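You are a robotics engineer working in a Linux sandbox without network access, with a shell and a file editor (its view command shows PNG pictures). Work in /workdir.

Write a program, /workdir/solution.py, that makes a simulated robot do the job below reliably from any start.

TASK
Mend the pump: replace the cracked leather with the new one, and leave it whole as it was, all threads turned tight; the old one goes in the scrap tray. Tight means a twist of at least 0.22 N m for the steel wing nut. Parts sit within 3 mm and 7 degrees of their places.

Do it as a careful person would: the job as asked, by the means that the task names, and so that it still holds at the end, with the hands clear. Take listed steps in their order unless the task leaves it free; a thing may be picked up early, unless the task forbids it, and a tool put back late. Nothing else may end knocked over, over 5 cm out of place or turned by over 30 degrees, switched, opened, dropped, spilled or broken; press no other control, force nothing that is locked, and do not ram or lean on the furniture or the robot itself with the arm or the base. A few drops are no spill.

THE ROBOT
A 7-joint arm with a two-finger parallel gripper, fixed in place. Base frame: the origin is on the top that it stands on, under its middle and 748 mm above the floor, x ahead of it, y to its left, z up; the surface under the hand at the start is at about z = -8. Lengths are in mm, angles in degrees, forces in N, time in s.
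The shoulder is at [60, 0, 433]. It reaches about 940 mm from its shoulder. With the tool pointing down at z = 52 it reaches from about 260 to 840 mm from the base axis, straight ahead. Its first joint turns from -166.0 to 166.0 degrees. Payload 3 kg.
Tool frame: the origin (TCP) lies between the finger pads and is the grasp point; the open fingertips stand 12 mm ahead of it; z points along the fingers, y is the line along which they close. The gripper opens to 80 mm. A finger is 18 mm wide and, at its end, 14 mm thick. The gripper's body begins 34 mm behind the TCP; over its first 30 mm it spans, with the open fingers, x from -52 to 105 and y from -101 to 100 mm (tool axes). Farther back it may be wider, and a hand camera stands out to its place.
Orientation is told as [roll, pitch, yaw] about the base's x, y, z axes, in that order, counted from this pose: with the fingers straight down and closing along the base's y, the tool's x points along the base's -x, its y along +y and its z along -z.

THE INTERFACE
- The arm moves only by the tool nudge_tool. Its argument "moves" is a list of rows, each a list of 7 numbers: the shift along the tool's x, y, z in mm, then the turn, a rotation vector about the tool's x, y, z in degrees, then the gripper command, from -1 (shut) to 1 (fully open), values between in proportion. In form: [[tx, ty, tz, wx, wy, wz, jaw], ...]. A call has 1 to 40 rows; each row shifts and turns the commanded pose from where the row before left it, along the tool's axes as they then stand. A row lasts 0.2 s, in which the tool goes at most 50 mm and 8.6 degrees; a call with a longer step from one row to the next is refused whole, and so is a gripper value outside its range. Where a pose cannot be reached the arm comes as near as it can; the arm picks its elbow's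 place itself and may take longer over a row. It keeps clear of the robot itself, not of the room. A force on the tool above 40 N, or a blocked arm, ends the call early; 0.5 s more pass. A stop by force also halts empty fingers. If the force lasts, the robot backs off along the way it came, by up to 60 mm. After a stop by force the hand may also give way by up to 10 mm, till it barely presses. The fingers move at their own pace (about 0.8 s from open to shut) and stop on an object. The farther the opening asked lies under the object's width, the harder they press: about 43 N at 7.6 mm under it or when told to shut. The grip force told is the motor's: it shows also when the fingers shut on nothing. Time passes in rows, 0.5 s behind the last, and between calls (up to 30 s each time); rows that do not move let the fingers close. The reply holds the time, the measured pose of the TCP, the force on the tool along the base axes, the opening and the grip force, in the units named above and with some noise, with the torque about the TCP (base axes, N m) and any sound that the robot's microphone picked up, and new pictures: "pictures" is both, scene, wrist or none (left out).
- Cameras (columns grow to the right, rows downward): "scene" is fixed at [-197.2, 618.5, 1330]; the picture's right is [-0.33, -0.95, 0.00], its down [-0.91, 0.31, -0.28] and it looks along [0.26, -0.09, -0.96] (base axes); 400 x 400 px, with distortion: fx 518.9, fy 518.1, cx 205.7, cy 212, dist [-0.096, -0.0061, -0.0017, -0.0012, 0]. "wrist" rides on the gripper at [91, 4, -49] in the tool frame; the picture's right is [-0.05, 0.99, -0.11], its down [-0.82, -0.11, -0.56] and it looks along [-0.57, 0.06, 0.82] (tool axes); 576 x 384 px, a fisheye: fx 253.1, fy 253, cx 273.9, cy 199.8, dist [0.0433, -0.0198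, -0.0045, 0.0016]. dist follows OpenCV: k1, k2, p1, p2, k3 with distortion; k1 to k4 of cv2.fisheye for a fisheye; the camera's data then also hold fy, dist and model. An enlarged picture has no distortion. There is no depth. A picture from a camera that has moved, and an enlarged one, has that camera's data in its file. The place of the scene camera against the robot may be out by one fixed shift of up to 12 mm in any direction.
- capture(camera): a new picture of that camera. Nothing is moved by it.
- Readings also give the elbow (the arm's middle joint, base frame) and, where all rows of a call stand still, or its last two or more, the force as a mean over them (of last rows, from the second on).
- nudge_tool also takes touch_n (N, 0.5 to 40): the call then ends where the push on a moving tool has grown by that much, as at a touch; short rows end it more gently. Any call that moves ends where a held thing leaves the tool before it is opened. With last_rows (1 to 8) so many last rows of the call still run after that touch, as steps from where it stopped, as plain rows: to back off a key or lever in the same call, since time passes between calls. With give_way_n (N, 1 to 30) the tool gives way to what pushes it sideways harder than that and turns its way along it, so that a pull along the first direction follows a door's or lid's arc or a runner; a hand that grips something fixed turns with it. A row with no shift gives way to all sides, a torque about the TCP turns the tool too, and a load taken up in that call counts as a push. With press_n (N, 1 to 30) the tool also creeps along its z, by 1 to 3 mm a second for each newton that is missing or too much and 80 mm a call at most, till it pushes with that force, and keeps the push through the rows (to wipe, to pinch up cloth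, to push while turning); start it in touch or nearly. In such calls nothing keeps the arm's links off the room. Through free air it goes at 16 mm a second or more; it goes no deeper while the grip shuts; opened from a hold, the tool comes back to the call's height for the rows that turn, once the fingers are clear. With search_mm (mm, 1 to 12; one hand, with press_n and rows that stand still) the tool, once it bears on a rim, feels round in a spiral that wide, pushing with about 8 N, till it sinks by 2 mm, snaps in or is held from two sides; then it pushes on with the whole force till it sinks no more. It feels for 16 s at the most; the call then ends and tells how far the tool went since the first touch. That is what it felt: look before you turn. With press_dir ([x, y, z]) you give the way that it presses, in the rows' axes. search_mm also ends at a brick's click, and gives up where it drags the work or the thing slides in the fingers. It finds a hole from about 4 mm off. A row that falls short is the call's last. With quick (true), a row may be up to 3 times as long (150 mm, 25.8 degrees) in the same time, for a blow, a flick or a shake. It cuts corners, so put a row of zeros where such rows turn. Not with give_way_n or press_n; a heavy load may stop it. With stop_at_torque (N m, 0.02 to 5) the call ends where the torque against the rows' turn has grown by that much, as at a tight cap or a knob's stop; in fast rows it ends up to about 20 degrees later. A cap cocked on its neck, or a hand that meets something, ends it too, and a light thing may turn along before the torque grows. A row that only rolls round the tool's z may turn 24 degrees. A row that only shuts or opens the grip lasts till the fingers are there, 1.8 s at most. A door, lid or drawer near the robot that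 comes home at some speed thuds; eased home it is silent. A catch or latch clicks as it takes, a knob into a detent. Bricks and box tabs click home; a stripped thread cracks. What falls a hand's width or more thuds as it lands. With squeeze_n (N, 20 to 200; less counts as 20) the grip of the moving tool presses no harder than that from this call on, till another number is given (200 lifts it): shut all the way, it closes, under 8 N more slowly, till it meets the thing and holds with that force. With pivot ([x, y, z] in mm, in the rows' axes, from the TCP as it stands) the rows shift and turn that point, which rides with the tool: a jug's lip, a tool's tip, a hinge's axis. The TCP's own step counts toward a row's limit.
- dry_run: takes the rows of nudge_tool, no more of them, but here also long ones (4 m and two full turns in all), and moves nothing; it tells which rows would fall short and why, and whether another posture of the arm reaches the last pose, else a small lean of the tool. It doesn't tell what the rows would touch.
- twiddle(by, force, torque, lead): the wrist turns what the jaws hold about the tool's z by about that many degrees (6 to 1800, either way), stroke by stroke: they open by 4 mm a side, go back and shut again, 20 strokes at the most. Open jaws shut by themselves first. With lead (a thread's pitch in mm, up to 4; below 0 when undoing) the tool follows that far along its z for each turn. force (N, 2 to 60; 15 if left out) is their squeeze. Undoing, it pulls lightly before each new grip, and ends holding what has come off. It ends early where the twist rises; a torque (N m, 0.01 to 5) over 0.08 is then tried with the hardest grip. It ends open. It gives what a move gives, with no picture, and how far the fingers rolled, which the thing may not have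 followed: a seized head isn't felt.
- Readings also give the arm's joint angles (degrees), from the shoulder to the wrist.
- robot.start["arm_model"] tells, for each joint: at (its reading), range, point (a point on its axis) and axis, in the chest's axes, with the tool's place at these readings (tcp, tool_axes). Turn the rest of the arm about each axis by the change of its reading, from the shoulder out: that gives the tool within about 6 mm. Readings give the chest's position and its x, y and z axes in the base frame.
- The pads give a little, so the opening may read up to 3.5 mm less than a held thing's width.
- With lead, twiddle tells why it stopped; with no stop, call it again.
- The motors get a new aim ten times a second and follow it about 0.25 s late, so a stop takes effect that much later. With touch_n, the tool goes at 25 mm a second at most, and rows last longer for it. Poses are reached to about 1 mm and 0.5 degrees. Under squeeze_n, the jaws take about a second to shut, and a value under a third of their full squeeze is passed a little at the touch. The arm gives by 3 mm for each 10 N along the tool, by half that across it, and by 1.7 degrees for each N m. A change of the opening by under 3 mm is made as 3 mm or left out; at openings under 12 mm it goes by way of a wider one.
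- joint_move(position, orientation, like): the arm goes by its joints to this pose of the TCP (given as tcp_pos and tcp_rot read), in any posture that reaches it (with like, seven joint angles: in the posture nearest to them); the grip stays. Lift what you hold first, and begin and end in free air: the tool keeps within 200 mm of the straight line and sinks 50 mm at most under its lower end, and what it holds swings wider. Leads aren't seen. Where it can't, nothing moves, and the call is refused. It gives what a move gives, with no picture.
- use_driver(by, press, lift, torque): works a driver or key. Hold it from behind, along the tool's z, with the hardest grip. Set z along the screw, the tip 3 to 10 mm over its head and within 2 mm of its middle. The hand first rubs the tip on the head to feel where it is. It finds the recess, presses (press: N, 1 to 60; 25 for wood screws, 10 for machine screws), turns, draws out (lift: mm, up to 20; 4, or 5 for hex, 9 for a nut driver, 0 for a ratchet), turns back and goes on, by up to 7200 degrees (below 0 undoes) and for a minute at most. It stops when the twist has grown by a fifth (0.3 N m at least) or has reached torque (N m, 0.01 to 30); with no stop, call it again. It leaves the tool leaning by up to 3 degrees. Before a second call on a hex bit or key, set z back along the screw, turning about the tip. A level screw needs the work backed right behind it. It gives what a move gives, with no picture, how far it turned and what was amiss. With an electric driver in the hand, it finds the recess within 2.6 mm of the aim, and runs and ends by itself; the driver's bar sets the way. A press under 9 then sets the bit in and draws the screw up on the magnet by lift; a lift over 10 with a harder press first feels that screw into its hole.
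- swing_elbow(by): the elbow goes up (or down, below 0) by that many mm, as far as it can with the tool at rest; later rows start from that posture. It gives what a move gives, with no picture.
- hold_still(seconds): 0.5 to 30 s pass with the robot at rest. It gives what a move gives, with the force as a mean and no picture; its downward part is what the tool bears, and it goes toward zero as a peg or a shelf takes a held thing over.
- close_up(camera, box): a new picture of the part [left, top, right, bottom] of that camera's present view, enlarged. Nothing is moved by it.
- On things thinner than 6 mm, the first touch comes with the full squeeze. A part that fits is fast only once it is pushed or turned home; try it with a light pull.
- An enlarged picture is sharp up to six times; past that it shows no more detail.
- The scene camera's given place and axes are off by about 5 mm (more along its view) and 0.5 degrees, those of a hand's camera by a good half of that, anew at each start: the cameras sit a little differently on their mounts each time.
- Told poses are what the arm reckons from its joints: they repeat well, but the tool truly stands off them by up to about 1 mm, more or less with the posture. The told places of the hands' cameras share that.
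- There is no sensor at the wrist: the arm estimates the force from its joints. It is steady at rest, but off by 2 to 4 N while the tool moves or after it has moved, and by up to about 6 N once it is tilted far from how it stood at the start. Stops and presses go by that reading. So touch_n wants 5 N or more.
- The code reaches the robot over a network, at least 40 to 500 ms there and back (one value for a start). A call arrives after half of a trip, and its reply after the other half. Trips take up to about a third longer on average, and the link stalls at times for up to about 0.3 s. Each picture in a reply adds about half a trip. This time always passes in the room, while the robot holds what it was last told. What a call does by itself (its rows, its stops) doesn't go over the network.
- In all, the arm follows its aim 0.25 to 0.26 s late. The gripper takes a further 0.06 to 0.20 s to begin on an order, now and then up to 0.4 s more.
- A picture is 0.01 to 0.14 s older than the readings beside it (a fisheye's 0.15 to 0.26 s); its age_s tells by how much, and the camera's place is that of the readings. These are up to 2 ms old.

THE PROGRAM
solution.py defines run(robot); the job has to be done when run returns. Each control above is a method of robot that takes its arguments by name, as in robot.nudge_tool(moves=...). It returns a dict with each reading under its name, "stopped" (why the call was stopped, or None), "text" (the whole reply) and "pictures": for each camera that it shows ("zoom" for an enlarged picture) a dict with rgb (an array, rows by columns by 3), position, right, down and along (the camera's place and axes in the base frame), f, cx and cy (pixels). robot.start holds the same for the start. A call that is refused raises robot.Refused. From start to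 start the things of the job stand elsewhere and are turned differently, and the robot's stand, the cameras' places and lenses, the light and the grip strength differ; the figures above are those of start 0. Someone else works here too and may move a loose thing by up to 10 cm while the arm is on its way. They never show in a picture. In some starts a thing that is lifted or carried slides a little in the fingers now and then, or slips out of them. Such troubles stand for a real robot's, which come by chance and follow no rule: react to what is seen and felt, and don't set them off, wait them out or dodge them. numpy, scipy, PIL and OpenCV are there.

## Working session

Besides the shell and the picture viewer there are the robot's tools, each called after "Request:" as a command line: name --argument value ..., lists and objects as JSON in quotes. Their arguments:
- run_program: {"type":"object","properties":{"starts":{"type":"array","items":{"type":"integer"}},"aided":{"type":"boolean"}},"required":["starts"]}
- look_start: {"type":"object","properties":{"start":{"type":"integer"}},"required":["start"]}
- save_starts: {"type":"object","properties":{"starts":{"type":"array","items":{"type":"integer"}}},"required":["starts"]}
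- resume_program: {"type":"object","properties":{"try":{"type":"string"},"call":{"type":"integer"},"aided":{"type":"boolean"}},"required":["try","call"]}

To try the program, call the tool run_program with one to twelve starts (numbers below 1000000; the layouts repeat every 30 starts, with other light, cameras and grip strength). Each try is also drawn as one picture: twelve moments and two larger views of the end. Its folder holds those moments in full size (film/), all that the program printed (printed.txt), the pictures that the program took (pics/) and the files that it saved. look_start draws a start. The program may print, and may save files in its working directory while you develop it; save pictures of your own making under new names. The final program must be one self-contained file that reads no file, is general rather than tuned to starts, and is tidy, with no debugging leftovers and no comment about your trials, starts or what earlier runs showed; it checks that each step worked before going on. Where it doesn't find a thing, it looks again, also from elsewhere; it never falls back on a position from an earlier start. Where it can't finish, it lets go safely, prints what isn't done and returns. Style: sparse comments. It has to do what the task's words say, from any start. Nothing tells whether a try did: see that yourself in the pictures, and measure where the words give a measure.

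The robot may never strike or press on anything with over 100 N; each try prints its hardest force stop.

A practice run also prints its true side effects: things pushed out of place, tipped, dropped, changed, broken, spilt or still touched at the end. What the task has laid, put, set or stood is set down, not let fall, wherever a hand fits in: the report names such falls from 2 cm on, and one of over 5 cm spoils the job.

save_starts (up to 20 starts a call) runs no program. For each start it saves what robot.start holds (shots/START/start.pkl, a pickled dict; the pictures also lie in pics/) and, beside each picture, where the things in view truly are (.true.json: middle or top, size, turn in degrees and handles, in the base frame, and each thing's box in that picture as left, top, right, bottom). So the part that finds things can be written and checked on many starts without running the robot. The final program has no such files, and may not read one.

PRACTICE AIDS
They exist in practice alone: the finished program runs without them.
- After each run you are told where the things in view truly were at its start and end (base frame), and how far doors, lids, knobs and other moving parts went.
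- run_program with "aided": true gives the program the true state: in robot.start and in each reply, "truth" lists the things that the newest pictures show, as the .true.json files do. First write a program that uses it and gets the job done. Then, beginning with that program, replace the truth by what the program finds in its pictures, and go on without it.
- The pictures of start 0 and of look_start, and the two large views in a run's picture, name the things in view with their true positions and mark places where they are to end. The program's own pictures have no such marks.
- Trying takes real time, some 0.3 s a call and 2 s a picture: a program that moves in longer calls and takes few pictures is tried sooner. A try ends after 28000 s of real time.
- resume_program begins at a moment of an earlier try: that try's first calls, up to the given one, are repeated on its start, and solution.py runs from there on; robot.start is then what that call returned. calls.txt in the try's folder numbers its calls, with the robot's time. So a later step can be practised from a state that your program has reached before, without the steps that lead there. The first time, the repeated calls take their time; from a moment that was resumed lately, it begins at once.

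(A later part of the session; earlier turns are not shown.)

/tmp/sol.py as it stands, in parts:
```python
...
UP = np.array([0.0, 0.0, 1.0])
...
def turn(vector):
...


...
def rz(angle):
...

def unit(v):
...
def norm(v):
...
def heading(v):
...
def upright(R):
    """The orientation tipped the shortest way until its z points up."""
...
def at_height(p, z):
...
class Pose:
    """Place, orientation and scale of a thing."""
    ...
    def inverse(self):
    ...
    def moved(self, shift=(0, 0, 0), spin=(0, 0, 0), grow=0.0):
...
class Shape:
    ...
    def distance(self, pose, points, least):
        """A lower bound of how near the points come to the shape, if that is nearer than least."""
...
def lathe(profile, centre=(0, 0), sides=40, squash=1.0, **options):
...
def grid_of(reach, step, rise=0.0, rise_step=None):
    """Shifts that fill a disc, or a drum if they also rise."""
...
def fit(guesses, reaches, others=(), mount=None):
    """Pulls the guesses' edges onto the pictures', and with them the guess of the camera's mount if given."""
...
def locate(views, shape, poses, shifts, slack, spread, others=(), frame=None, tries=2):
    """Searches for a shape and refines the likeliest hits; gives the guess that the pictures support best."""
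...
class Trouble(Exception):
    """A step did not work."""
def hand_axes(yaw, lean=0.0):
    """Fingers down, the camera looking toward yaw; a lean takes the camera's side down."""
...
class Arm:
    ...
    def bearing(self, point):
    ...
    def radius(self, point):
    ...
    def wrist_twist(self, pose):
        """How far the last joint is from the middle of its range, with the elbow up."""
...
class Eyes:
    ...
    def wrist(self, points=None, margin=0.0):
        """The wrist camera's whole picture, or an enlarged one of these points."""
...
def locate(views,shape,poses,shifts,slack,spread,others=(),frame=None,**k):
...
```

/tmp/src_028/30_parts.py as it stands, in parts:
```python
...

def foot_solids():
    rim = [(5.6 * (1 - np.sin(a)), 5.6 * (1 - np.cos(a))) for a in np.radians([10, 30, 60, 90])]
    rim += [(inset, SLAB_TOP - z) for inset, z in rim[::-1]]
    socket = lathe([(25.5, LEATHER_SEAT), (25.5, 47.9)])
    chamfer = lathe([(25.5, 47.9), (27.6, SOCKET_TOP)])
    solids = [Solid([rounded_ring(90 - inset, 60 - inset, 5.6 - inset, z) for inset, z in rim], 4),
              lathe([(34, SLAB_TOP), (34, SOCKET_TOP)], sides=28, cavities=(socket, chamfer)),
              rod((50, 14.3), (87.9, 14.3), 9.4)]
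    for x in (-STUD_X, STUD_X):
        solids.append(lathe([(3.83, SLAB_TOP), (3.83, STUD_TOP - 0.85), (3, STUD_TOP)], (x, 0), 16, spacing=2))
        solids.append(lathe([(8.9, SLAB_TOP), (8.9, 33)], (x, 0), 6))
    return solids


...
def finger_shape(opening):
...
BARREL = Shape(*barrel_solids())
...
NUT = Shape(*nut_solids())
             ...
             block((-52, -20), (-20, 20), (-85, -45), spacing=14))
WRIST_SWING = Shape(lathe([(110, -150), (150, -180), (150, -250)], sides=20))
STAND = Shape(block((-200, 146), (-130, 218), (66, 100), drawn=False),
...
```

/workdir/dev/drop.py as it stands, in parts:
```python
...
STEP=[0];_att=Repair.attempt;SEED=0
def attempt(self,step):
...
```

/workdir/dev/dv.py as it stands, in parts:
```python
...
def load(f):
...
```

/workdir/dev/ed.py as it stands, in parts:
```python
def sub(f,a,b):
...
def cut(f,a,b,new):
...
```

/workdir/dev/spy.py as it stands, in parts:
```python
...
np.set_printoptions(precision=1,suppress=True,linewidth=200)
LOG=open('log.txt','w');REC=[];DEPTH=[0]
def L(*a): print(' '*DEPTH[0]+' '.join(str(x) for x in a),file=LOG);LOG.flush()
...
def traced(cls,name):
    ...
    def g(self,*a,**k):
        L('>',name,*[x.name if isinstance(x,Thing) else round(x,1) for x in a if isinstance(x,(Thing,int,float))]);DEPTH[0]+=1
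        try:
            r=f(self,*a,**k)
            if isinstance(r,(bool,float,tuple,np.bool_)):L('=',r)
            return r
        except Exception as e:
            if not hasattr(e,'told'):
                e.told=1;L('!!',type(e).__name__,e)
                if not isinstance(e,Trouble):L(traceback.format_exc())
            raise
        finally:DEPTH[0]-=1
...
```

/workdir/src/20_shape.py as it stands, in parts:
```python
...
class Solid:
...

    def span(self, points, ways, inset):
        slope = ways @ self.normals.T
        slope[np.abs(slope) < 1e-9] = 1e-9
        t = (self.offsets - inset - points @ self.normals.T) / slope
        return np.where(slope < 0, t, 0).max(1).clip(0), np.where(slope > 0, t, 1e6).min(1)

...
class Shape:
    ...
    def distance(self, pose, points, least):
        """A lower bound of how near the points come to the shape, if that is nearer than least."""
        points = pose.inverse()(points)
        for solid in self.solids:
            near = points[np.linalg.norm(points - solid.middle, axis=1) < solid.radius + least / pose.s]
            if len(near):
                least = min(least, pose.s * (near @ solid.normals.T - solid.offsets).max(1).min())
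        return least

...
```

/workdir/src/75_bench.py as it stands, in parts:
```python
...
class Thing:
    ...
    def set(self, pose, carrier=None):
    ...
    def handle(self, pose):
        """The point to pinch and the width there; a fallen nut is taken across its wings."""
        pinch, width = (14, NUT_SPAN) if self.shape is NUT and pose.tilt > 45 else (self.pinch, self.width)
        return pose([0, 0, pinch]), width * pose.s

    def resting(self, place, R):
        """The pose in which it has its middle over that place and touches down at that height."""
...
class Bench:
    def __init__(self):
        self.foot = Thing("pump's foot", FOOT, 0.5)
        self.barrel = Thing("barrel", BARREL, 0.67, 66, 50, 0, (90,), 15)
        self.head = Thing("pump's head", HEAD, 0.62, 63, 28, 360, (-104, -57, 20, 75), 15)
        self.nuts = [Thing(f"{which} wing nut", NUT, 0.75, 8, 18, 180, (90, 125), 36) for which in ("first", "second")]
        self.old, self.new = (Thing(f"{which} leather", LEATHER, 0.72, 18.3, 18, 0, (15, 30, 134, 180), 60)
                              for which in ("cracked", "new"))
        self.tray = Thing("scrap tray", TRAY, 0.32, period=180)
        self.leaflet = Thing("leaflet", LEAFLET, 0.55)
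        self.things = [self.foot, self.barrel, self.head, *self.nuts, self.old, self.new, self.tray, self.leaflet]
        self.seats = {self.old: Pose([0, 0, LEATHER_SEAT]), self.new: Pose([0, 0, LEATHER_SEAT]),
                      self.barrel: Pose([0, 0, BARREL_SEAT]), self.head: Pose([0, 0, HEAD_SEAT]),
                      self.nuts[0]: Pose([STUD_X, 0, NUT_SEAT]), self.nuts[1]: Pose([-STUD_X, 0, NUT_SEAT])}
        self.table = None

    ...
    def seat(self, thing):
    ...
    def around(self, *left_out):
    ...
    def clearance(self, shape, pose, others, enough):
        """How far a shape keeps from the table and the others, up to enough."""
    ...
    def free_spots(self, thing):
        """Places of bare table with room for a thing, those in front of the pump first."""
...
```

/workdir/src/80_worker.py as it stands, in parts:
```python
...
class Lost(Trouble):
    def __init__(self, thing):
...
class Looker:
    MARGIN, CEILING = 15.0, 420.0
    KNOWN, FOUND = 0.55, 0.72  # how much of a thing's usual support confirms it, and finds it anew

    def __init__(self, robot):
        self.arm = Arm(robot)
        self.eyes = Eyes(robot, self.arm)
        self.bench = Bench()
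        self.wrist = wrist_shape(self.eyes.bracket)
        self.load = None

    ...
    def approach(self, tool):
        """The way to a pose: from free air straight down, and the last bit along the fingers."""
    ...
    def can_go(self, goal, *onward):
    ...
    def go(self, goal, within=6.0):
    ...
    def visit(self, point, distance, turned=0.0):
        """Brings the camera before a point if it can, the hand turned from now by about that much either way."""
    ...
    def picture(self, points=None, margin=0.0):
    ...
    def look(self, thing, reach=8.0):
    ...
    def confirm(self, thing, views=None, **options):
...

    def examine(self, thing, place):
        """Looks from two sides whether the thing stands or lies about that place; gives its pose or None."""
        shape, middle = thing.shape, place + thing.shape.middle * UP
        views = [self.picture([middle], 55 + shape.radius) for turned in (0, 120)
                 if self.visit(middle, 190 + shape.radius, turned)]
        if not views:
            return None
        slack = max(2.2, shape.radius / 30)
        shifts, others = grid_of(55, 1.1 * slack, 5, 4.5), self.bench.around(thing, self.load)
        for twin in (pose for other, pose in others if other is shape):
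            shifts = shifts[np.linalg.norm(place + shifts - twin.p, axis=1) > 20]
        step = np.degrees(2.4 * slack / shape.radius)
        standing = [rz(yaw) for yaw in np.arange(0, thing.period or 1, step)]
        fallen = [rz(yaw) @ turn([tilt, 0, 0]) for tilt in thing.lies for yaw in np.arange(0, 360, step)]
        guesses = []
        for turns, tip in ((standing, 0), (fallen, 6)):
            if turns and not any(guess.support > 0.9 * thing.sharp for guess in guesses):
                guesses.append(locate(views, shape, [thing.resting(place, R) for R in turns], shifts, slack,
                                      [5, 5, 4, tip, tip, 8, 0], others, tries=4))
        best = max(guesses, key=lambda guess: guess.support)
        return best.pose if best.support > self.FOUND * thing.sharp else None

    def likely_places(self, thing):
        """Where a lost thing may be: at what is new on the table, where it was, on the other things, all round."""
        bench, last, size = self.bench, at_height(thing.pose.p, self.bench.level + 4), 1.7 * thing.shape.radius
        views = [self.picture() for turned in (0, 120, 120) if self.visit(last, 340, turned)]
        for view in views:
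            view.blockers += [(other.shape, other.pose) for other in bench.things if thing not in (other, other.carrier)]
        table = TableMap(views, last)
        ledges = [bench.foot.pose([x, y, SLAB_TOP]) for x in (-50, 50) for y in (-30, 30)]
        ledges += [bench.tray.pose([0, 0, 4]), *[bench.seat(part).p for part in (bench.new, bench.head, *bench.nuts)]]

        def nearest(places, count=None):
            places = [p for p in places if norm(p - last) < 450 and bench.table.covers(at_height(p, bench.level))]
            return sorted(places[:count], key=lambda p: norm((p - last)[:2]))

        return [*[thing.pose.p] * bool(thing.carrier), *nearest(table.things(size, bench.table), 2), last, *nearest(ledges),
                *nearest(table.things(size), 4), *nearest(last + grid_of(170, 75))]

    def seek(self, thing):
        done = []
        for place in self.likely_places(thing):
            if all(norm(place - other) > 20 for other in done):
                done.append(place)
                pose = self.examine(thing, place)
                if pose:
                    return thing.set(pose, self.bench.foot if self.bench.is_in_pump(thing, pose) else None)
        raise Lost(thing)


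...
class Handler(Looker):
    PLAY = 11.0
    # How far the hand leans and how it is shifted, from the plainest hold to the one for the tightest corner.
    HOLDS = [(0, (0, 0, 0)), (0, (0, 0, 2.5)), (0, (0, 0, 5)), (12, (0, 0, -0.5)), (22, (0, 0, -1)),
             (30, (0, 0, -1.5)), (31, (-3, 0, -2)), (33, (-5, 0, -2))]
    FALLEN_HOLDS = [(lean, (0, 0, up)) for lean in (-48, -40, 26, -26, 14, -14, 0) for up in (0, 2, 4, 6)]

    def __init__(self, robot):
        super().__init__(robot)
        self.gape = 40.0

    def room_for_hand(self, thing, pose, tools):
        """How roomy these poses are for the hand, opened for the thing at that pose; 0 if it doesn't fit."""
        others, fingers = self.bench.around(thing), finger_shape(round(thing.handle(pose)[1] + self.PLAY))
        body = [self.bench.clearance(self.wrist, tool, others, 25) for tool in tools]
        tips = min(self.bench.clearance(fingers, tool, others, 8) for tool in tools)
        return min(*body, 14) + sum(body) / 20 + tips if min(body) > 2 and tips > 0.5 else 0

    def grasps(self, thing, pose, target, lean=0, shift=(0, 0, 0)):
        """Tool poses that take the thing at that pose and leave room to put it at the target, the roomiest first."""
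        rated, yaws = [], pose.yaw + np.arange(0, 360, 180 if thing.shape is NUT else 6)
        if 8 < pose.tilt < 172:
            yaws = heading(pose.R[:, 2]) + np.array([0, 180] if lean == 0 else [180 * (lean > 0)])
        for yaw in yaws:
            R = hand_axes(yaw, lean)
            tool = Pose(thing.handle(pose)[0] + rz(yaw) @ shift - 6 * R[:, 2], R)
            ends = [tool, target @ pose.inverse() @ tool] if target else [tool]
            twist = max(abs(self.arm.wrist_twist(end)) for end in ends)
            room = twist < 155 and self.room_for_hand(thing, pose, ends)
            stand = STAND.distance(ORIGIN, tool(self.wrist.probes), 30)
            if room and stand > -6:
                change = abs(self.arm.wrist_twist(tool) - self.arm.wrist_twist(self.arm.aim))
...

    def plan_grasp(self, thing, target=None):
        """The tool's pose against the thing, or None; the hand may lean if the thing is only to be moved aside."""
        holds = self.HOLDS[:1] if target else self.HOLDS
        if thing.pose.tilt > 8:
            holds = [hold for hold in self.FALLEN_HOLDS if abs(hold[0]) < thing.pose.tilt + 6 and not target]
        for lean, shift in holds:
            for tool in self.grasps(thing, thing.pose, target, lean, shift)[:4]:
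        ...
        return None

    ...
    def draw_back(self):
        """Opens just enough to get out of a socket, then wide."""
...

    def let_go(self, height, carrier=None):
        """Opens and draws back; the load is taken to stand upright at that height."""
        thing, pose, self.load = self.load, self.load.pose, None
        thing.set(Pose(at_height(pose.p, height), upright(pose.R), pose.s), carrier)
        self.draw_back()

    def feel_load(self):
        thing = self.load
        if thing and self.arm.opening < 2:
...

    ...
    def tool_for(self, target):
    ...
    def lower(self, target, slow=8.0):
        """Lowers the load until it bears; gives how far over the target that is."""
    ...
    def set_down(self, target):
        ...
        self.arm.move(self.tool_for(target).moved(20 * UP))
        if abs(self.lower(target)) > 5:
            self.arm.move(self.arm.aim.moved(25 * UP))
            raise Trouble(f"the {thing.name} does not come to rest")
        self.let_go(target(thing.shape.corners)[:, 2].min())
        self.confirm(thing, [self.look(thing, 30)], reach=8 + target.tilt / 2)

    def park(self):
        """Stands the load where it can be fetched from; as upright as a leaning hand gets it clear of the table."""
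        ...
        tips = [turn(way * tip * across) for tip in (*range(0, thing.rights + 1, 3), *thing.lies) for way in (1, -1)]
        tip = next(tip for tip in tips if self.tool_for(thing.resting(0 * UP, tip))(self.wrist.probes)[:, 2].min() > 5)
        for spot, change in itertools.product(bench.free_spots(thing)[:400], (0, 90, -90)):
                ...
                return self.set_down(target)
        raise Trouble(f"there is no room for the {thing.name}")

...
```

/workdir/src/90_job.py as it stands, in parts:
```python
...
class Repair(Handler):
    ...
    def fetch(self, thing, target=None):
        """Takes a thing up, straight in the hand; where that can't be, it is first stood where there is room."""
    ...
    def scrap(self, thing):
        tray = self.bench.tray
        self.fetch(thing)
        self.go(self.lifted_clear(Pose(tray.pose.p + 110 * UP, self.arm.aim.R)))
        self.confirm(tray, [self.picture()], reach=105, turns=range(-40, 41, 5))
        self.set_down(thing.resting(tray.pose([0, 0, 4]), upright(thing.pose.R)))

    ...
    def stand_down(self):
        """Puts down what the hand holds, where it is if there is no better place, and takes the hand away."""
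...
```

```bash
cd /workdir/dev && cat > tmp.py <<'EOF'
from ed import *
sub('20_shape.py','''                least = min(least, pose.s * (near @ solid.normals.T - solid.offsets).max(1).min())
''','''                least = min(least, pose.s * solid.distances(near).min())
''')
sub('20_shape.py','''    def span(self''','''    def distances(self, points):
        outside = (points @ self.normals.T - self.offsets).max(1)
        within = [(cavity.offsets - points @ cavity.normals.T)[:, :-1].min(1) for cavity in self.cavities]
        return np.max([outside, *within], 0)

    def span(self''')
sub('75_bench.py','(15, 30, 134, 180), 60)','(22, 50, 134), 60)')
sub('75_bench.py','0, (90,), 15)','0, (65, 90), 15)')
cut('80_worker.py','    def examine(self','    def likely_places','''    def examine(self, thing, place):
        """Looks from two sides whether the thing stands or lies about that place; gives its pose or None."""
        shape, middle = thing.shape, place + thing.shape.middle * UP
        views = [self.picture([middle], 55 + shape.radius) for turned in (0, 120)
                 if self.visit(middle, 190 + shape.radius, turned)]
        slack = max(2.2, shape.radius / 30)
        shifts, others = grid_of(55, 1.1 * slack, 5, 4.5), self.bench.around(thing)
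        for twin in (pose for other, pose in others if other is shape):
            shifts = shifts[np.linalg.norm(place + shifts - twin.p, axis=1) > 20]
        step = np.degrees(2.4 * slack / shape.radius)
        standing = [rz(yaw) for yaw in np.arange(0, thing.period or 1, step)]
        fallen = [rz(yaw) @ turn([tilt, 0, 0]) for tilt in thing.lies for yaw in np.arange(0, 360, step)]
        guesses = [locate(views, shape, [thing.resting(place, R) for R in turns], shifts, slack,
                          [5, 5, 4, tip, tip, 8, 0], others, tries=4) for turns, tip in ((standing, 0), (fallen, 6)) if turns]
        guesses.sort(key=lambda guess: -guess.support)
        found = (self.inspect(thing, guess.pose) for guess in guesses if guess.support > self.HINT * thing.sharp)
        return next(filter(None, found), None)

    def inspect(self, thing, pose):
        """Looks closely at what may be the thing at about that pose; gives its pose or None."""
        shape, others = thing.shape, self.bench.around(thing)
        views = [self.picture(pose(shape.probes), 22) for turned in (0, 120)
                 if self.visit(pose(shape.middle), 140 + 1.2 * shape.radius, turned)]
        slack = max(1.5, shape.radius / 35)
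        for tip in (16, 8, 4) if thing.lies else (0,):
            pivot = Pose(pose(shape.middle))
            poses = [pivot.moved(spin=spin) @ pivot.inverse() @ pose for spin in tip * grid_of(1, 1)]
            guess = locate(views, shape, poses, grid_of(9 * slack, 1.2 * slack, 7 * slack), slack,
                           [5, 5, 5, tip, tip, 8, 0], others, pivot, tries=3)
            pose = guess.pose
        inner = Pose(pose(0.3 * shape.middle), pose.R, 0.7 * pose.s)
        apart = self.bench.clearance(shape, inner, self.bench.around(thing, *thing.cargo(self.bench.things)), 1) > -2
        return pose if apart and guess.support > self.FOUND * thing.sharp else None

''')
sub('80_worker.py','''    KNOWN, FOUND = 0.55, 0.72  # how much of a thing's usual support confirms it, and finds it anew''',
'''    HINT, KNOWN, FOUND = 0.36, 0.55, 0.72  # shares of a thing's usual support: worth a look, confirmed, found anew''')
EOF
python3 tmp.py; sed -n '/^class Bench/,$p' ../src/75_bench.py | grep -n "around" 
```

```text
35:    def around(self, *left_out):
51:        for shape, pose in self.around(self.leaflet, thing):
```

```bash
cd /workdir/dev && cat > tmp.py <<'EOF'
from ed import *
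cut('80_worker.py','        inner = Pose(pose(0.3','''        return pose if apart''','''        apart = not thing.lies or all(other.distance(place, pose(shape.probes), 0) > -5 for other, place in others)
''')
cut('80_worker.py','''    FALLEN_HOLDS =''','''    def __init__(self, robot):
        super''','''
''')
cut('80_worker.py','    def room_for_hand','''        body = [self''','''    def room_for_hand(self, thing, pose, tools):
        """How roomy these poses are for the hand, opened for the thing at that pose; 0 if it doesn't fit."""
        others = self.bench.around(thing) + [(thing.shape, pose)] * (pose.tilt > FALLEN)
        fingers = finger_shape(round(thing.handle(pose)[1] + self.PLAY))
''')
cut('80_worker.py','''        if 8 < pose.tilt < 172:''','''            ends = [tool, target''','''        tipped = pose.R @ upright(pose.R).T
        if pose.tilt > FALLEN:
            yaws, tipped = [heading(pose.R[:, 2]) + 180 * (lean > 0)], np.eye(3)
        for yaw in yaws:
            R = tipped @ hand_axes(yaw, lean)
            tool = Pose(thing.handle(pose)[0] + tipped @ rz(yaw) @ shift - 6 * R[:, 2], R)
''')
cut('80_worker.py','''        if thing.pose.tilt > 8:
            holds''','''        for lean, shift in holds''','''        if thing.pose.tilt > FALLEN and not target:
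            tip = thing.pose.tilt - (90 if 90 in thing.lies and thing.pose.tilt > 105 else thing.rights / 2)
            leans = sorted((-48, -40, -26, -14, -1, 1, 14, 26), key=lambda lean: abs(max(3 * lean, -1.3 * lean) - tip))
            holds = [(lean, (0, 0, up)) for lean in leans for up in range(7)]
''')
sub('30_parts.py','''

def foot_solids''','''FALLEN = 40.0


def foot_solids''')
sub('75_bench.py','pose.tilt > 45','pose.tilt > FALLEN')
cut('80_worker.py','    def let_go','    def feel_load','''    def let_go(self, height, carrier=None):
        """Opens and draws back; the load is taken to come to rest at that height."""
        thing, pose, self.load = self.load, self.load.pose, None
        R = pose.R if pose.tilt > thing.rights + 15 else upright(pose.R)
        thing.set(thing.resting(at_height(thing.middle, height), R), carrier)
        self.draw_back()

''')
cut('80_worker.py','''        if abs(self.lower(target)) > 5:''','''    def park''','''        self.lower(target)
        self.let_go(target(thing.shape.corners)[:, 2].min())
        self.confirm(thing, [self.look(thing, 30)], reach=8 + target.tilt / 2, turns=range(-24, 25, 6))

''')
cut('80_worker.py','''        tip = next(tip for tip in tips''','''        raise Trouble(f"there is no room''','''        tip = next((tip for tip in tips if self.tool_for(thing.resting(0 * UP, tip))(self.wrist.probes)[:, 2].min() > 5), tips[0])
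        leaning = self.tool_for(thing.resting(0 * UP, tip)).tilt < 170
        for spot, change in itertools.product(bench.free_spots(thing)[:400], (0, 60, -60, 120, -120, 180) if leaning else (0,)):
            R = rz(self.arm.bearing(spot) - self.arm.bearing(thing.pose.p) + change) @ upright(thing.pose.R)
            target = thing.resting(spot, R @ tip)
            tool = self.tool_for(target)
            joint = Pose(tool([0, 0, -200]))
            if (all(340 < self.arm.radius(p) < 690 for p in (spot, joint.p)) and abs(self.arm.wrist_twist(tool)) < 158
                    and min(bench.clearance(*body, others, 5) for body in ((self.wrist, tool), (WRIST_SWING, joint))) > 4.9
                    and (thing is not bench.new or len(self.grasps(thing, thing.resting(spot, R), bench.seat(thing))) > 5)
                    and self.can_go(tool)):
                return self.set_down(target)
''')
sub('30_parts.py','lathe([(110, -150), (150, -180), (150, -250)], sides=20)','lathe([(110, -50), (150, -20), (150, 50)], sides=20)')
sub('80_worker.py','''                if pose:
                    return thing.set''','''                if pose and thing.shape is BARREL and pose.R[:, 2] @ (UP - 0.15 * unit(pose.p)) < 0:
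                    pose = pose @ Pose(2 * BARREL.middle, turn([180, 0, 0]))  # both ends are alike: take the handier
                if pose:
                    return thing.set''')
sub('90_job.py','''        tray = self.bench.tray
        self.fetch(thing)
''','''        tray = self.bench.tray
        if norm(thing.pose.p - tray.pose.p) < 50 and not self.plan_grasp(thing):
            return
        self.fetch(thing)
''')
EOF
python3 tmp.py; cd ..; python3 - <<'EOF'
t=open('dev/spy.py').read()
t=t.replace("            s.n+=1\n","            s.n+=1\n            if s.clock>LIMIT[0]:raise SystemError('dev time limit')\n").replace("DEPTH=[0]","DEPTH=[0];LIMIT=[2600]")
t=t.replace("if isinstance(r,(bool,float,tuple,np.bool_)):","if isinstance(r,(bool,float,tuple,np.bool_)) and not(name=='visit' and r):")
open('dev/spy.py','w').write(t)
EOF
cat > dev/cycle.py <<'EOF'


_steps=Repair.steps
def steps(self):
    global RNG,DROP_ONLY
    RNG=np.random.default_rng(int(np.asarray(SPY.start['pictures']['scene']['rgb']).sum())+SEED);DROP_ONLY=['none'];LIMIT[0]=2000
    b=self.bench;S=_steps(self);self.TRIES=4
    def carry(t):
        global DROP_ONLY
        DROP_ONLY=['none']
        self.fetch(t,None if t.shape is NUT or t is b.old else b.seat(t))
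        DROP_ONLY=None
        if not DROPS.get(STEP[0]):
            if t.shape is NUT:b.seats[t].R=rz(t.pose.yaw-b.foot.pose.yaw+60)
            self.go(self.approach(self.tool_for(b.seat(t)))[0])
        DROP_ONLY=['none']
        self.park();L('!! RECOVERED',t.name)
    def cyc(t):
        if t in BAD:return
        try:self.attempt(functools.partial(carry,t))
        except Trouble as e:
            L('!! FAILED',t.name,e);BAD.append(t);self.lost=[];self.stand_down()
    BAD=[];T=[b.nuts[0],b.nuts[1],b.head,b.barrel,b.new]
    return S[:6]+[('cycle',functools.partial(cyc,T[i])) for _ in range(4) for i in RNG.permutation(5)]
Repair.steps=steps
print=lambda *a:L(*a)
EOF
./build.sh dev/spy.py dev/drop.py dev/cycle.py
```

```text
 1688  9417 85629 solution.py
```

Request:
run_program --starts '[1,2,3,4,5,7,8,9,11,26,27,28]' --aided true

```text
start 1: the program crashed; ended at 0 s after 0 calls; force stops 0; side effects: none; picture: runs/031_start1/film.png
truly, at the start (base frame, mm): hand pump foot middle [225.0, 459.0, 63.0], turned -126.0 degrees; new leather middle [-11.0, 255.0, 14.0], turned -134.0 degrees; brass pump barrel middle [214.0, 467.0, 73.0], turned -126.0 degrees; blue pump head middle [201.0, 477.0, 133.0], turned -126.0 degrees; steel wing nut middle [246.0, 510.0, 130.0], turned -126.0 degrees; steel wing nut middle [183.0, 423.0, 130.0], turned -126.0 degrees; scrap top [386.0, 601.0, -1.0], turned -121.0 degrees; hand pump leaflet middle [486.0, 312.0, 128.0], turned -158.0 degrees
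truly, at the end (base frame, mm): hand pump foot middle [225.0, 459.0, 63.0], turned -126.0 degrees; new leather middle [-11.0, 255.0, 14.0], turned -134.0 degrees; brass pump barrel middle [214.0, 467.0, 73.0], turned -126.0 degrees; blue pump head middle [201.0, 477.0, 133.0], turned -126.0 degrees; steel wing nut middle [246.0, 510.0, 130.0], turned -126.0 degrees; steel wing nut middle [183.0, 423.0, 130.0], turned -126.0 degrees; scrap top [386.0, 601.0, -1.0], turned -121.0 degrees; hand pump leaflet middle [486.0, 312.0, 128.0], turned -158.0 degrees
Traceback (most recent call last):
  File "solution.py", line 1564, in run
    repair.attempt(step)
    ~~~~~~~~~~~~~~^^^^^^
  File "solution.py", line 1661, in attempt
    STEP[0]+=1;return _att(self,step)
                      ~~~~^^^^^^^^^^^
  File "solution.py", line 1540, in attempt
    return step()
  File "solution.py", line 1611, in g
    L('>',name,*[x.name if isinstance(x,Thing) else round(x,1) for x in a if isinstance(x,(Thing,int,float))]);DEPTH[0]+=1
    ~^^^^^^^^^^^^^^^^^^^^^^^^^^^^^^^^^^^^^^^^^^^^^^^^^^^^^^^^^^^^^^^^^^^^^^^^^^^^^^^^^^^^^^^^^^^^^^^^^^^^^^^^^
  File "solution.py", line 1575, in L
    def L(*a): print(' '*DEPTH[0]+' '.join(str(x) for x in a),file=LOG);LOG.flush()
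               ~~~~~^^^^^^^^^^^^^^^^^^^^^^^^^^^^^^^^^^^^^^^^^^^^^^^^^^^
TypeError: <lambda>() got an unexpected keyword argument 'file'

During handling of the above exception, another exception occurred:

Traceback (most recent call last):
  File "solution.py", line 1635, in run
    try:_run(SPY)
        ~~~~^^^^^
  File "solution.py", line 1566, in run
    repair.stand_down()
    ~~~~~~~~~~~~~~~~~^^
  File "solution.py", line 1611, in g
    L('>',name,*[x.name if isinstance(x,Thing) else round(x,1) for x in a if isinstance(x,(Thing,int,float))]);DEPTH[0]+=1
    ~^^^^^^^^^^^^^^^^^^^^^^^^^^^^^^^^^^^^^^^^^^^^^^^^^^^^^^^^^^^^^^^^^^^^^^^^^^^^^^^^^^^^^^^^^^^^^^^^^^^^^^^^^
  File "solution.py", line 1575, in L
    def L(*a): print(' '*DEPTH[0]+' '.join(str(x) for x in a),file=LOG);LOG.flush()
               ~~~~~^^^^^^^^^^^^^^^^^^^^^^^^^^^^^^^^^^^^^^^^^^^^^^^^^^^
TypeError: <lambda>() got an unexpected keyword argument 'file'

During handling of the above exception, another exception occurred:

Traceback (most recent call last):
  File "solution.py", line 1637, in run
    L(traceback.format_exc());print(type(e).__name__,*[getattr(x,'name',x) for x in e.args])
    ~^^^^^^^^^^^^^^^^^^^^^^^^
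  File "solution.py", line 1575, in L
    def L(*a): print(' '*DEPTH[0]+' '.join(str(x) for x in a),file=LOG);LOG.flush()
               ~~~~~^^^^^^^^^^^^^^^^^^^^^^^^^^^^^^^^^^^^^^^^^^^^^^^^^^^
TypeError: <lambda>() got an unexpected keyword argument 'file'

start 2: the program crashed; ended at 0 s after 0 calls; force stops 0; side effects: none; picture: runs/031_start2/film.png
truly, at the start (base frame, mm): hand pump foot middle [294.0, 424.0, 70.0], turned -80.0 degrees; new leather middle [222.0, 132.0, 19.0], turned -92.0 degrees; brass pump barrel middle [280.0, 421.0, 80.0], turned -80.0 degrees; blue pump head middle [263.0, 418.0, 142.0], turned -80.0 degrees; steel wing nut middle [271.0, 476.0, 139.0], turned -80.0 degrees; steel wing nut middle [290.0, 366.0, 139.0], turned -80.0 degrees; scrap top [233.0, 621.0, 3.0], turned -84.0 degrees
truly, at the end (base frame, mm): hand pump foot middle [294.0, 424.0, 70.0], turned -80.0 degrees; new leather middle [222.0, 132.0, 19.0], turned -92.0 degrees; brass pump barrel middle [280.0, 421.0, 80.0], turned -80.0 degrees; blue pump head middle [263.0, 418.0, 142.0], turned -80.0 degrees; steel wing nut middle [271.0, 476.0, 139.0], turned -80.0 degrees; steel wing nut middle [290.0, 366.0, 139.0], turned -80.0 degrees; scrap top [233.0, 621.0, 3.0], turned -84.0 degrees
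Traceback (most recent call last):
  File "solution.py", line 1564, in run
    repair.attempt(step)
    ~~~~~~~~~~~~~~^^^^^^
  File "solution.py", line 1661, in attempt
    STEP[0]+=1;return _att(self,step)
                      ~~~~^^^^^^^^^^^
  File "solution.py", line 1540, in attempt
    return step()
  File "solution.py", line 1611, in g
    L('>',name,*[x.name if isinstance(x,Thing) else round(x,1) for x in a if isinstance(x,(Thing,int,float))]);DEPTH[0]+=1
    ~^^^^^^^^^^^^^^^^^^^^^^^^^^^^^^^^^^^^^^^^^^^^^^^^^^^^^^^^^^^^^^^^^^^^^^^^^^^^^^^^^^^^^^^^^^^^^^^^^^^^^^^^^
  File "solution.py", line 1575, in L
    def L(*a): print(' '*DEPTH[0]+' '.join(str(x) for x in a),file=LOG);LOG.flush()
               ~~~~~^^^^^^^^^^^^^^^^^^^^^^^^^^^^^^^^^^^^^^^^^^^^^^^^^^^
TypeError: <lambda>() got an unexpected keyword argument 'file'

During handling of the above exception, another exception occurred:

Traceback (most recent call last):
  File "solution.py", line 1635, in run
    try:_run(SPY)
        ~~~~^^^^^
  File "solution.py", line 1566, in run
    repair.stand_down()
    ~~~~~~~~~~~~~~~~~^^
  File "solution.py", line 1611, in g
    L('>',name,*[x.name if isinstance(x,Thing) else round(x,1) for x in a if isinstance(x,(Thing,int,float))]);DEPTH[0]+=1
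    ~^^^^^^^^^^^^^^^^^^^^^^^^^^^^^^^^^^^^^^^^^^^^^^^^^^^^^^^^^^^^^^^^^^^^^^^^^^^^^^^^^^^^^^^^^^^^^^^^^^^^^^^^^
  File "solution.py", line 1575, in L
    def L(*a): print(' '*DEPTH[0]+' '.join(str(x) for x in a),file=LOG);LOG.flush()
               ~~~~~^^^^^^^^^^^^^^^^^^^^^^^^^^^^^^^^^^^^^^^^^^^^^^^^^^^
TypeError: <lambda>() got an unexpected keyword argument 'file'

During handling of the above exception, another exception occurred:

Traceback (most recent call last):
  File "solution.py", line 1637, in run
    L(traceback.format_exc());print(type(e).__name__,*[getattr(x,'name',x) for x in e.args])
    ~^^^^^^^^^^^^^^^^^^^^^^^^
  File "solution.py", line 1575, in L
    def L(*a): print(' '*DEPTH[0]+' '.join(str(x) for x in a),file=LOG);LOG.flush()
               ~~~~~^^^^^^^^^^^^^^^^^^^^^^^^^^^^^^^^^^^^^^^^^^^^^^^^^^^
TypeError: <lambda>() got an unexpected keyword argument 'file'

start 3: the program crashed; ended at 0 s after 0 calls; force stops 0; side effects: none; picture: runs/031_start3/film.png
truly, at the start (base frame, mm): hand pump foot middle [172.0, 490.0, 63.0], turned -141.0 degrees; new leather middle [-74.0, 302.0, 12.0], turned -136.0 degrees; brass pump barrel middle [163.0, 501.0, 73.0], turned -141.0 degrees; blue pump head middle [152.0, 515.0, 136.0], turned -142.0 degrees; steel wing nut middle [207.0, 536.0, 132.0], turned -141.0 degrees; steel wing nut middle [119.0, 466.0, 132.0], turned -141.0 degrees; scrap top [298.0, 621.0, -4.0], turned -141.0 degrees; hand pump leaflet middle [382.0, 319.0, 124.0], turned -121.0 degrees; scrap tray middle [298.0, 621.0, 5.0], turned -141.0 degrees
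truly, at the end (base frame, mm): hand pump foot middle [172.0, 490.0, 63.0], turned -141.0 degrees; new leather middle [-74.0, 302.0, 12.0], turned -136.0 degrees; brass pump barrel middle [163.0, 501.0, 73.0], turned -141.0 degrees; blue pump head middle [152.0, 515.0, 136.0], turned -142.0 degrees; steel wing nut middle [207.0, 536.0, 132.0], turned -141.0 degrees; steel wing nut middle [119.0, 466.0, 132.0], turned -141.0 degrees; scrap top [298.0, 621.0, -4.0], turned -141.0 degrees; hand pump leaflet middle [382.0, 319.0, 124.0], turned -121.0 degrees; scrap tray middle [298.0, 621.0, 5.0], turned -141.0 degrees
Traceback (most recent call last):
  File "solution.py", line 1564, in run
    repair.attempt(step)
    ~~~~~~~~~~~~~~^^^^^^
  File "solution.py", line 1661, in attempt
    STEP[0]+=1;return _att(self,step)
                      ~~~~^^^^^^^^^^^
  File "solution.py", line 1540, in attempt
    return step()
  File "solution.py", line 1611, in g
    L('>',name,*[x.name if isinstance(x,Thing) else round(x,1) for x in a if isinstance(x,(Thing,int,float))]);DEPTH[0]+=1
    ~^^^^^^^^^^^^^^^^^^^^^^^^^^^^^^^^^^^^^^^^^^^^^^^^^^^^^^^^^^^^^^^^^^^^^^^^^^^^^^^^^^^^^^^^^^^^^^^^^^^^^^^^^
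  File "solution.py", line 1575, in L
    def L(*a): print(' '*DEPTH[0]+' '.join(str(x) for x in a),file=LOG);LOG.flush()
               ~~~~~^^^^^^^^^^^^^^^^^^^^^^^^^^^^^^^^^^^^^^^^^^^^^^^^^^^
TypeError: <lambda>() got an unexpected keyword argument 'file'

During handling of the above exception, another exception occurred:

Traceback (most recent call last):
  File "solution.py", line 1635, in run
    try:_run(SPY)
        ~~~~^^^^^
  File "solution.py", line 1566, in run
    repair.stand_down()
    ~~~~~~~~~~~~~~~~~^^
  File "solution.py", line 1611, in g
    L('>',name,*[x.name if isinstance(x,Thing) else round(x,1) for x in a if isinstance(x,(Thing,int,float))]);DEPTH[0]+=1
    ~^^^^^^^^^^^^^^^^^^^^^^^^^^^^^^^^^^^^^^^^^^^^^^^^^^^^^^^^^^^^^^^^^^^^^^^^^^^^^^^^^^^^^^^^^^^^^^^^^^^^^^^^^
  File "solution.py", line 1575, in L
    def L(*a): print(' '*DEPTH[0]+' '.join(str(x) for x in a),file=LOG);LOG.flush()
               ~~~~~^^^^^^^^^^^^^^^^^^^^^^^^^^^^^^^^^^^^^^^^^^^^^^^^^^^
TypeError: <lambda>() got an unexpected keyword argument 'file'

During handling of the above exception, another exception occurred:

Traceback (most recent call last):
  File "solution.py", line 1637, in run
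    L(traceback.format_exc());print(type(e).__name__,*[getattr(x,'name',x) for x in e.args])
    ~^^^^^^^^^^^^^^^^^^^^^^^^
  File "solution.py", line 1575, in L
    def L(*a): print(' '*DEPTH[0]+' '.join(str(x) for x in a),file=LOG);LOG.flush()
               ~~~~~^^^^^^^^^^^^^^^^^^^^^^^^^^^^^^^^^^^^^^^^^^^^^^^^^^^
TypeError: <lambda>() got an unexpected keyword argument 'file'

start 4: the program crashed; ended at 0 s after 0 calls; force stops 0; side effects: none; picture: runs/031_start4/film.png
truly, at the start (base frame, mm): hand pump foot middle [389.0, -276.0, 70.0], turned 129.0 degrees; new leather middle [228.0, -21.0, 15.0], turned 130.0 degrees; brass pump barrel middle [400.0, -267.0, 81.0], turned 129.0 degrees; blue pump head middle [414.0, -255.0, 147.0], turned 129.0 degrees; steel wing nut middle [437.0, -312.0, 143.0], turned 129.0 degrees; steel wing nut middle [362.0, -221.0, 143.0], turned 129.0 degrees; scrap top [548.0, -423.0, 0.0], turned 122.0 degrees; hand pump leaflet middle [210.0, -446.0, 128.0], turned 121.0 degrees
truly, at the end (base frame, mm): hand pump foot middle [389.0, -276.0, 70.0], turned 129.0 degrees; new leather middle [228.0, -21.0, 15.0], turned 130.0 degrees; brass pump barrel middle [400.0, -267.0, 81.0], turned 129.0 degrees; blue pump head middle [414.0, -255.0, 147.0], turned 129.0 degrees; steel wing nut middle [437.0, -312.0, 143.0], turned 129.0 degrees; steel wing nut middle [362.0, -221.0, 143.0], turned 129.0 degrees; scrap top [548.0, -423.0, 0.0], turned 122.0 degrees; hand pump leaflet middle [210.0, -446.0, 128.0], turned 121.0 degrees
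Traceback (most recent call last):
  File "solution.py", line 1564, in run
    repair.attempt(step)
    ~~~~~~~~~~~~~~^^^^^^
  File "solution.py", line 1661, in attempt
    STEP[0]+=1;return _att(self,step)
                      ~~~~^^^^^^^^^^^
  File "solution.py", line 1540, in attempt
    return step()
  File "solution.py", line 1611, in g
    L('>',name,*[x.name if isinstance(x,Thing) else round(x,1) for x in a if isinstance(x,(Thing,int,float))]);DEPTH[0]+=1
    ~^^^^^^^^^^^^^^^^^^^^^^^^^^^^^^^^^^^^^^^^^^^^^^^^^^^^^^^^^^^^^^^^^^^^^^^^^^^^^^^^^^^^^^^^^^^^^^^^^^^^^^^^^
  File "solution.py", line 1575, in L
    def L(*a): print(' '*DEPTH[0]+' '.join(str(x) for x in a),file=LOG);LOG.flush()
               ~~~~~^^^^^^^^^^^^^^^^^^^^^^^^^^^^^^^^^^^^^^^^^^^^^^^^^^^
TypeError: <lambda>() got an unexpected keyword argument 'file'

During handling of the above exception, another exception occurred:

Traceback (most recent call last):
  File "solution.py", line 1635, in run
    try:_run(SPY)
        ~~~~^^^^^
  File "solution.py", line 1566, in run
    repair.stand_down()
    ~~~~~~~~~~~~~~~~~^^
  File "solution.py", line 1611, in g
    L('>',name,*[x.name if isinstance(x,Thing) else round(x,1) for x in a if isinstance(x,(Thing,int,float))]);DEPTH[0]+=1
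    ~^^^^^^^^^^^^^^^^^^^^^^^^^^^^^^^^^^^^^^^^^^^^^^^^^^^^^^^^^^^^^^^^^^^^^^^^^^^^^^^^^^^^^^^^^^^^^^^^^^^^^^^^^
  File "solution.py", line 1575, in L
    def L(*a): print(' '*DEPTH[0]+' '.join(str(x) for x in a),file=LOG);LOG.flush()
               ~~~~~^^^^^^^^^^^^^^^^^^^^^^^^^^^^^^^^^^^^^^^^^^^^^^^^^^^
TypeError: <lambda>() got an unexpected keyword argument 'file'

During handling of the above exception, another exception occurred:

Traceback (most recent call last):
  File "solution.py", line 1637, in run
    L(traceback.format_exc());print(type(e).__name__,*[getattr(x,'name',x) for x in e.args])
    ~^^^^^^^^^^^^^^^^^^^^^^^^
  File "solution.py", line 1575, in L
    def L(*a): print(' '*DEPTH[0]+' '.join(str(x) for x in a),file=LOG);LOG.flush()
               ~~~~~^^^^^^^^^^^^^^^^^^^^^^^^^^^^^^^^^^^^^^^^^^^^^^^^^^^
TypeError: <lambda>() got an unexpected keyword argument 'file'

start 5: the program crashed; ended at 0 s after 0 calls; force stops 0; side effects: none; picture: runs/031_start5/film.png
truly, at the start (base frame, mm): hand pump foot middle [379.0, 234.0, 76.0], turned -179.0 degrees; new leather middle [68.0, 276.0, 20.0], turned -178.0 degrees; brass pump barrel middle [378.0, 249.0, 86.0], turned -179.0 degrees; blue pump head middle [378.0, 267.0, 153.0], turned -179.0 degrees; steel wing nut middle [438.0, 250.0, 149.0], turned -179.0 degrees; steel wing nut middle [319.0, 247.0, 149.0], turned -179.0 degrees; scrap top [569.0, 257.0, 4.0], turned 174.0 degrees; hand pump leaflet middle [441.0, -31.0, 132.0], turned 170.0 degrees; scrap tray middle [569.0, 257.0, 15.0], turned 174.0 degrees
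truly, at the end (base frame, mm): hand pump foot middle [379.0, 234.0, 76.0], turned -179.0 degrees; new leather middle [68.0, 276.0, 20.0], turned -178.0 degrees; brass pump barrel middle [378.0, 249.0, 86.0], turned -179.0 degrees; blue pump head middle [378.0, 267.0, 153.0], turned -179.0 degrees; steel wing nut middle [438.0, 250.0, 149.0], turned -179.0 degrees; steel wing nut middle [319.0, 247.0, 149.0], turned -179.0 degrees; scrap top [569.0, 257.0, 4.0], turned 174.0 degrees; hand pump leaflet middle [441.0, -31.0, 132.0], turned 170.0 degrees; scrap tray middle [569.0, 257.0, 15.0], turned 174.0 degrees
Traceback (most recent call last):
  File "solution.py", line 1564, in run
    repair.attempt(step)
    ~~~~~~~~~~~~~~^^^^^^
  File "solution.py", line 1661, in attempt
    STEP[0]+=1;return _att(self,step)
                      ~~~~^^^^^^^^^^^
  File "solution.py", line 1540, in attempt
    return step()
  File "solution.py", line 1611, in g
    L('>',name,*[x.name if isinstance(x,Thing) else round(x,1) for x in a if isinstance(x,(Thing,int,float))]);DEPTH[0]+=1
    ~^^^^^^^^^^^^^^^^^^^^^^^^^^^^^^^^^^^^^^^^^^^^^^^^^^^^^^^^^^^^^^^^^^^^^^^^^^^^^^^^^^^^^^^^^^^^^^^^^^^^^^^^^
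  File "solution.py", line 1575, in L
    def L(*a): print(' '*DEPTH[0]+' '.join(str(x) for x in a),file=LOG);LOG.flush()
               ~~~~~^^^^^^^^^^^^^^^^^^^^^^^^^^^^^^^^^^^^^^^^^^^^^^^^^^^
TypeError: <lambda>() got an unexpected keyword argument 'file'

During handling of the above exception, another exception occurred:

Traceback (most recent call last):
  File "solution.py", line 1635, in run
    try:_run(SPY)
        ~~~~^^^^^
  File "solution.py", line 1566, in run
    repair.stand_down()
    ~~~~~~~~~~~~~~~~~^^
  File "solution.py", line 1611, in g
    L('>',name,*[x.name if isinstance(x,Thing) else round(x,1) for x in a if isinstance(x,(Thing,int,float))]);DEPTH[0]+=1
    ~^^^^^^^^^^^^^^^^^^^^^^^^^^^^^^^^^^^^^^^^^^^^^^^^^^^^^^^^^^^^^^^^^^^^^^^^^^^^^^^^^^^^^^^^^^^^^^^^^^^^^^^^^
  File "solution.py", line 1575, in L
    def L(*a): print(' '*DEPTH[0]+' '.join(str(x) for x in a),file=LOG);LOG.flush()
               ~~~~~^^^^^^^^^^^^^^^^^^^^^^^^^^^^^^^^^^^^^^^^^^^^^^^^^^^
TypeError: <lambda>() got an unexpected keyword argument 'file'

During handling of the above exception, another exception occurred:

Traceback (most recent call last):
  File "solution.py", line 1637, in run
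    L(traceback.format_exc());print(type(e).__name__,*[getattr(x,'name',x) for x in e.args])
    ~^^^^^^^^^^^^^^^^^^^^^^^^
  File "solution.py", line 1575, in L
    def L(*a): print(' '*DEPTH[0]+' '.join(str(x) for x in a),file=LOG);LOG.flush()
               ~~~~~^^^^^^^^^^^^^^^^^^^^^^^^^^^^^^^^^^^^^^^^^^^^^^^^^^^
TypeError: <lambda>() got an unexpected keyword argument 'file'

start 7: the program crashed; ended at 0 s after 0 calls; force stops 0; side effects: none; picture: runs/031_start7/film.png
truly, at the start (base frame, mm): hand pump foot middle [493.0, 197.0, 72.0], turned 172.0 degrees; new leather middle [187.0, 251.0, 13.0], turned 178.0 degrees; brass pump barrel middle [495.0, 212.0, 83.0], turned 172.0 degrees; blue pump head middle [498.0, 232.0, 153.0], turned 172.0 degrees; steel wing nut middle [557.0, 204.0, 149.0], turned 172.0 degrees; steel wing nut middle [433.0, 221.0, 149.0], turned 172.0 degrees; scrap top [725.0, 203.0, -4.0], turned 156.0 degrees; hand pump leaflet middle [534.0, -54.0, 125.0], turned 165.0 degrees
truly, at the end (base frame, mm): hand pump foot middle [493.0, 197.0, 72.0], turned 172.0 degrees; new leather middle [187.0, 251.0, 13.0], turned 178.0 degrees; brass pump barrel middle [495.0, 212.0, 83.0], turned 172.0 degrees; blue pump head middle [498.0, 232.0, 153.0], turned 172.0 degrees; steel wing nut middle [557.0, 204.0, 149.0], turned 172.0 degrees; steel wing nut middle [433.0, 221.0, 149.0], turned 172.0 degrees; scrap top [725.0, 203.0, -4.0], turned 156.0 degrees; hand pump leaflet middle [534.0, -54.0, 125.0], turned 165.0 degrees
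Traceback (most recent call last):
  File "solution.py", line 1564, in run
    repair.attempt(step)
    ~~~~~~~~~~~~~~^^^^^^
  File "solution.py", line 1661, in attempt
    STEP[0]+=1;return _att(self,step)
                      ~~~~^^^^^^^^^^^
  File "solution.py", line 1540, in attempt
    return step()
  File "solution.py", line 1611, in g
    L('>',name,*[x.name if isinstance(x,Thing) else round(x,1) for x in a if isinstance(x,(Thing,int,float))]);DEPTH[0]+=1
    ~^^^^^^^^^^^^^^^^^^^^^^^^^^^^^^^^^^^^^^^^^^^^^^^^^^^^^^^^^^^^^^^^^^^^^^^^^^^^^^^^^^^^^^^^^^^^^^^^^^^^^^^^^
  File "solution.py", line 1575, in L
    def L(*a): print(' '*DEPTH[0]+' '.join(str(x) for x in a),file=LOG);LOG.flush()
               ~~~~~^^^^^^^^^^^^^^^^^^^^^^^^^^^^^^^^^^^^^^^^^^^^^^^^^^^
TypeError: <lambda>() got an unexpected keyword argument 'file'

During handling of the above exception, another exception occurred:

Traceback (most recent call last):
  File "solution.py", line 1635, in run
    try:_run(SPY)
        ~~~~^^^^^
  File "solution.py", line 1566, in run
    repair.stand_down()
    ~~~~~~~~~~~~~~~~~^^
  File "solution.py", line 1611, in g
    L('>',name,*[x.name if isinstance(x,Thing) else round(x,1) for x in a if isinstance(x,(Thing,int,float))]);DEPTH[0]+=1
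    ~^^^^^^^^^^^^^^^^^^^^^^^^^^^^^^^^^^^^^^^^^^^^^^^^^^^^^^^^^^^^^^^^^^^^^^^^^^^^^^^^^^^^^^^^^^^^^^^^^^^^^^^^^
  File "solution.py", line 1575, in L
    def L(*a): print(' '*DEPTH[0]+' '.join(str(x) for x in a),file=LOG);LOG.flush()
               ~~~~~^^^^^^^^^^^^^^^^^^^^^^^^^^^^^^^^^^^^^^^^^^^^^^^^^^^
TypeError: <lambda>() got an unexpected keyword argument 'file'

During handling of the above exception, another exception occurred:

Traceback (most recent call last):
  File "solution.py", line 1637, in run
    L(traceback.format_exc());print(type(e).__name__,*[getattr(x,'name',x) for x in e.args])
    ~^^^^^^^^^^^^^^^^^^^^^^^^
  File "solution.py", line 1575, in L
    def L(*a): print(' '*DEPTH[0]+' '.join(str(x) for x in a),file=LOG);LOG.flush()
               ~~~~~^^^^^^^^^^^^^^^^^^^^^^^^^^^^^^^^^^^^^^^^^^^^^^^^^^^
TypeError: <lambda>() got an unexpected keyword argument 'file'

start 8: the program crashed; ended at 0 s after 0 calls; force stops 0; side effects: none; picture: runs/031_start8/film.png
truly, at the start (base frame, mm): hand pump foot middle [386.0, -312.0, 73.0], turned 123.0 degrees; new leather middle [251.0, -19.0, 14.0], turned 130.0 degrees; brass pump barrel middle [399.0, -304.0, 85.0], turned 123.0 degrees; blue pump head middle [415.0, -293.0, 155.0], turned 123.0 degrees; steel wing nut middle [433.0, -357.0, 151.0], turned 123.0 degrees; steel wing nut middle [365.0, -251.0, 151.0], turned 123.0 degrees; scrap top [585.0, -452.0, -2.0], turned 111.0 degrees; hand pump leaflet middle [214.0, -438.0, 126.0], turned 132.0 degrees
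truly, at the end (base frame, mm): hand pump foot middle [386.0, -312.0, 73.0], turned 123.0 degrees; new leather middle [251.0, -19.0, 14.0], turned 130.0 degrees; brass pump barrel middle [399.0, -304.0, 85.0], turned 123.0 degrees; blue pump head middle [415.0, -293.0, 155.0], turned 123.0 degrees; steel wing nut middle [433.0, -357.0, 151.0], turned 123.0 degrees; steel wing nut middle [365.0, -251.0, 151.0], turned 123.0 degrees; scrap top [585.0, -452.0, -2.0], turned 111.0 degrees; hand pump leaflet middle [214.0, -438.0, 126.0], turned 132.0 degrees
Traceback (most recent call last):
  File "solution.py", line 1564, in run
    repair.attempt(step)
    ~~~~~~~~~~~~~~^^^^^^
  File "solution.py", line 1661, in attempt
    STEP[0]+=1;return _att(self,step)
                      ~~~~^^^^^^^^^^^
  File "solution.py", line 1540, in attempt
    return step()
  File "solution.py", line 1611, in g
    L('>',name,*[x.name if isinstance(x,Thing) else round(x,1) for x in a if isinstance(x,(Thing,int,float))]);DEPTH[0]+=1
    ~^^^^^^^^^^^^^^^^^^^^^^^^^^^^^^^^^^^^^^^^^^^^^^^^^^^^^^^^^^^^^^^^^^^^^^^^^^^^^^^^^^^^^^^^^^^^^^^^^^^^^^^^^
  File "solution.py", line 1575, in L
    def L(*a): print(' '*DEPTH[0]+' '.join(str(x) for x in a),file=LOG);LOG.flush()
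               ~~~~~^^^^^^^^^^^^^^^^^^^^^^^^^^^^^^^^^^^^^^^^^^^^^^^^^^^
TypeError: <lambda>() got an unexpected keyword argument 'file'

During handling of the above exception, another exception occurred:

Traceback (most recent call last):
  File "solution.py", line 1635, in run
    try:_run(SPY)
        ~~~~^^^^^
  File "solution.py", line 1566, in run
    repair.stand_down()
    ~~~~~~~~~~~~~~~~~^^
  File "solution.py", line 1611, in g
    L('>',name,*[x.name if isinstance(x,Thing) else round(x,1) for x in a if isinstance(x,(Thing,int,float))]);DEPTH[0]+=1
    ~^^^^^^^^^^^^^^^^^^^^^^^^^^^^^^^^^^^^^^^^^^^^^^^^^^^^^^^^^^^^^^^^^^^^^^^^^^^^^^^^^^^^^^^^^^^^^^^^^^^^^^^^^
  File "solution.py", line 1575, in L
    def L(*a): print(' '*DEPTH[0]+' '.join(str(x) for x in a),file=LOG);LOG.flush()
               ~~~~~^^^^^^^^^^^^^^^^^^^^^^^^^^^^^^^^^^^^^^^^^^^^^^^^^^^
TypeError: <lambda>() got an unexpected keyword argument 'file'

During handling of the above exception, another exception occurred:

Traceback (most recent call last):
  File "solution.py", line 1637, in run
    L(traceback.format_exc());print(type(e).__name__,*[getattr(x,'name',x) for x in e.args])
    ~^^^^^^^^^^^^^^^^^^^^^^^^
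  File "solution.py", line 1575, in L
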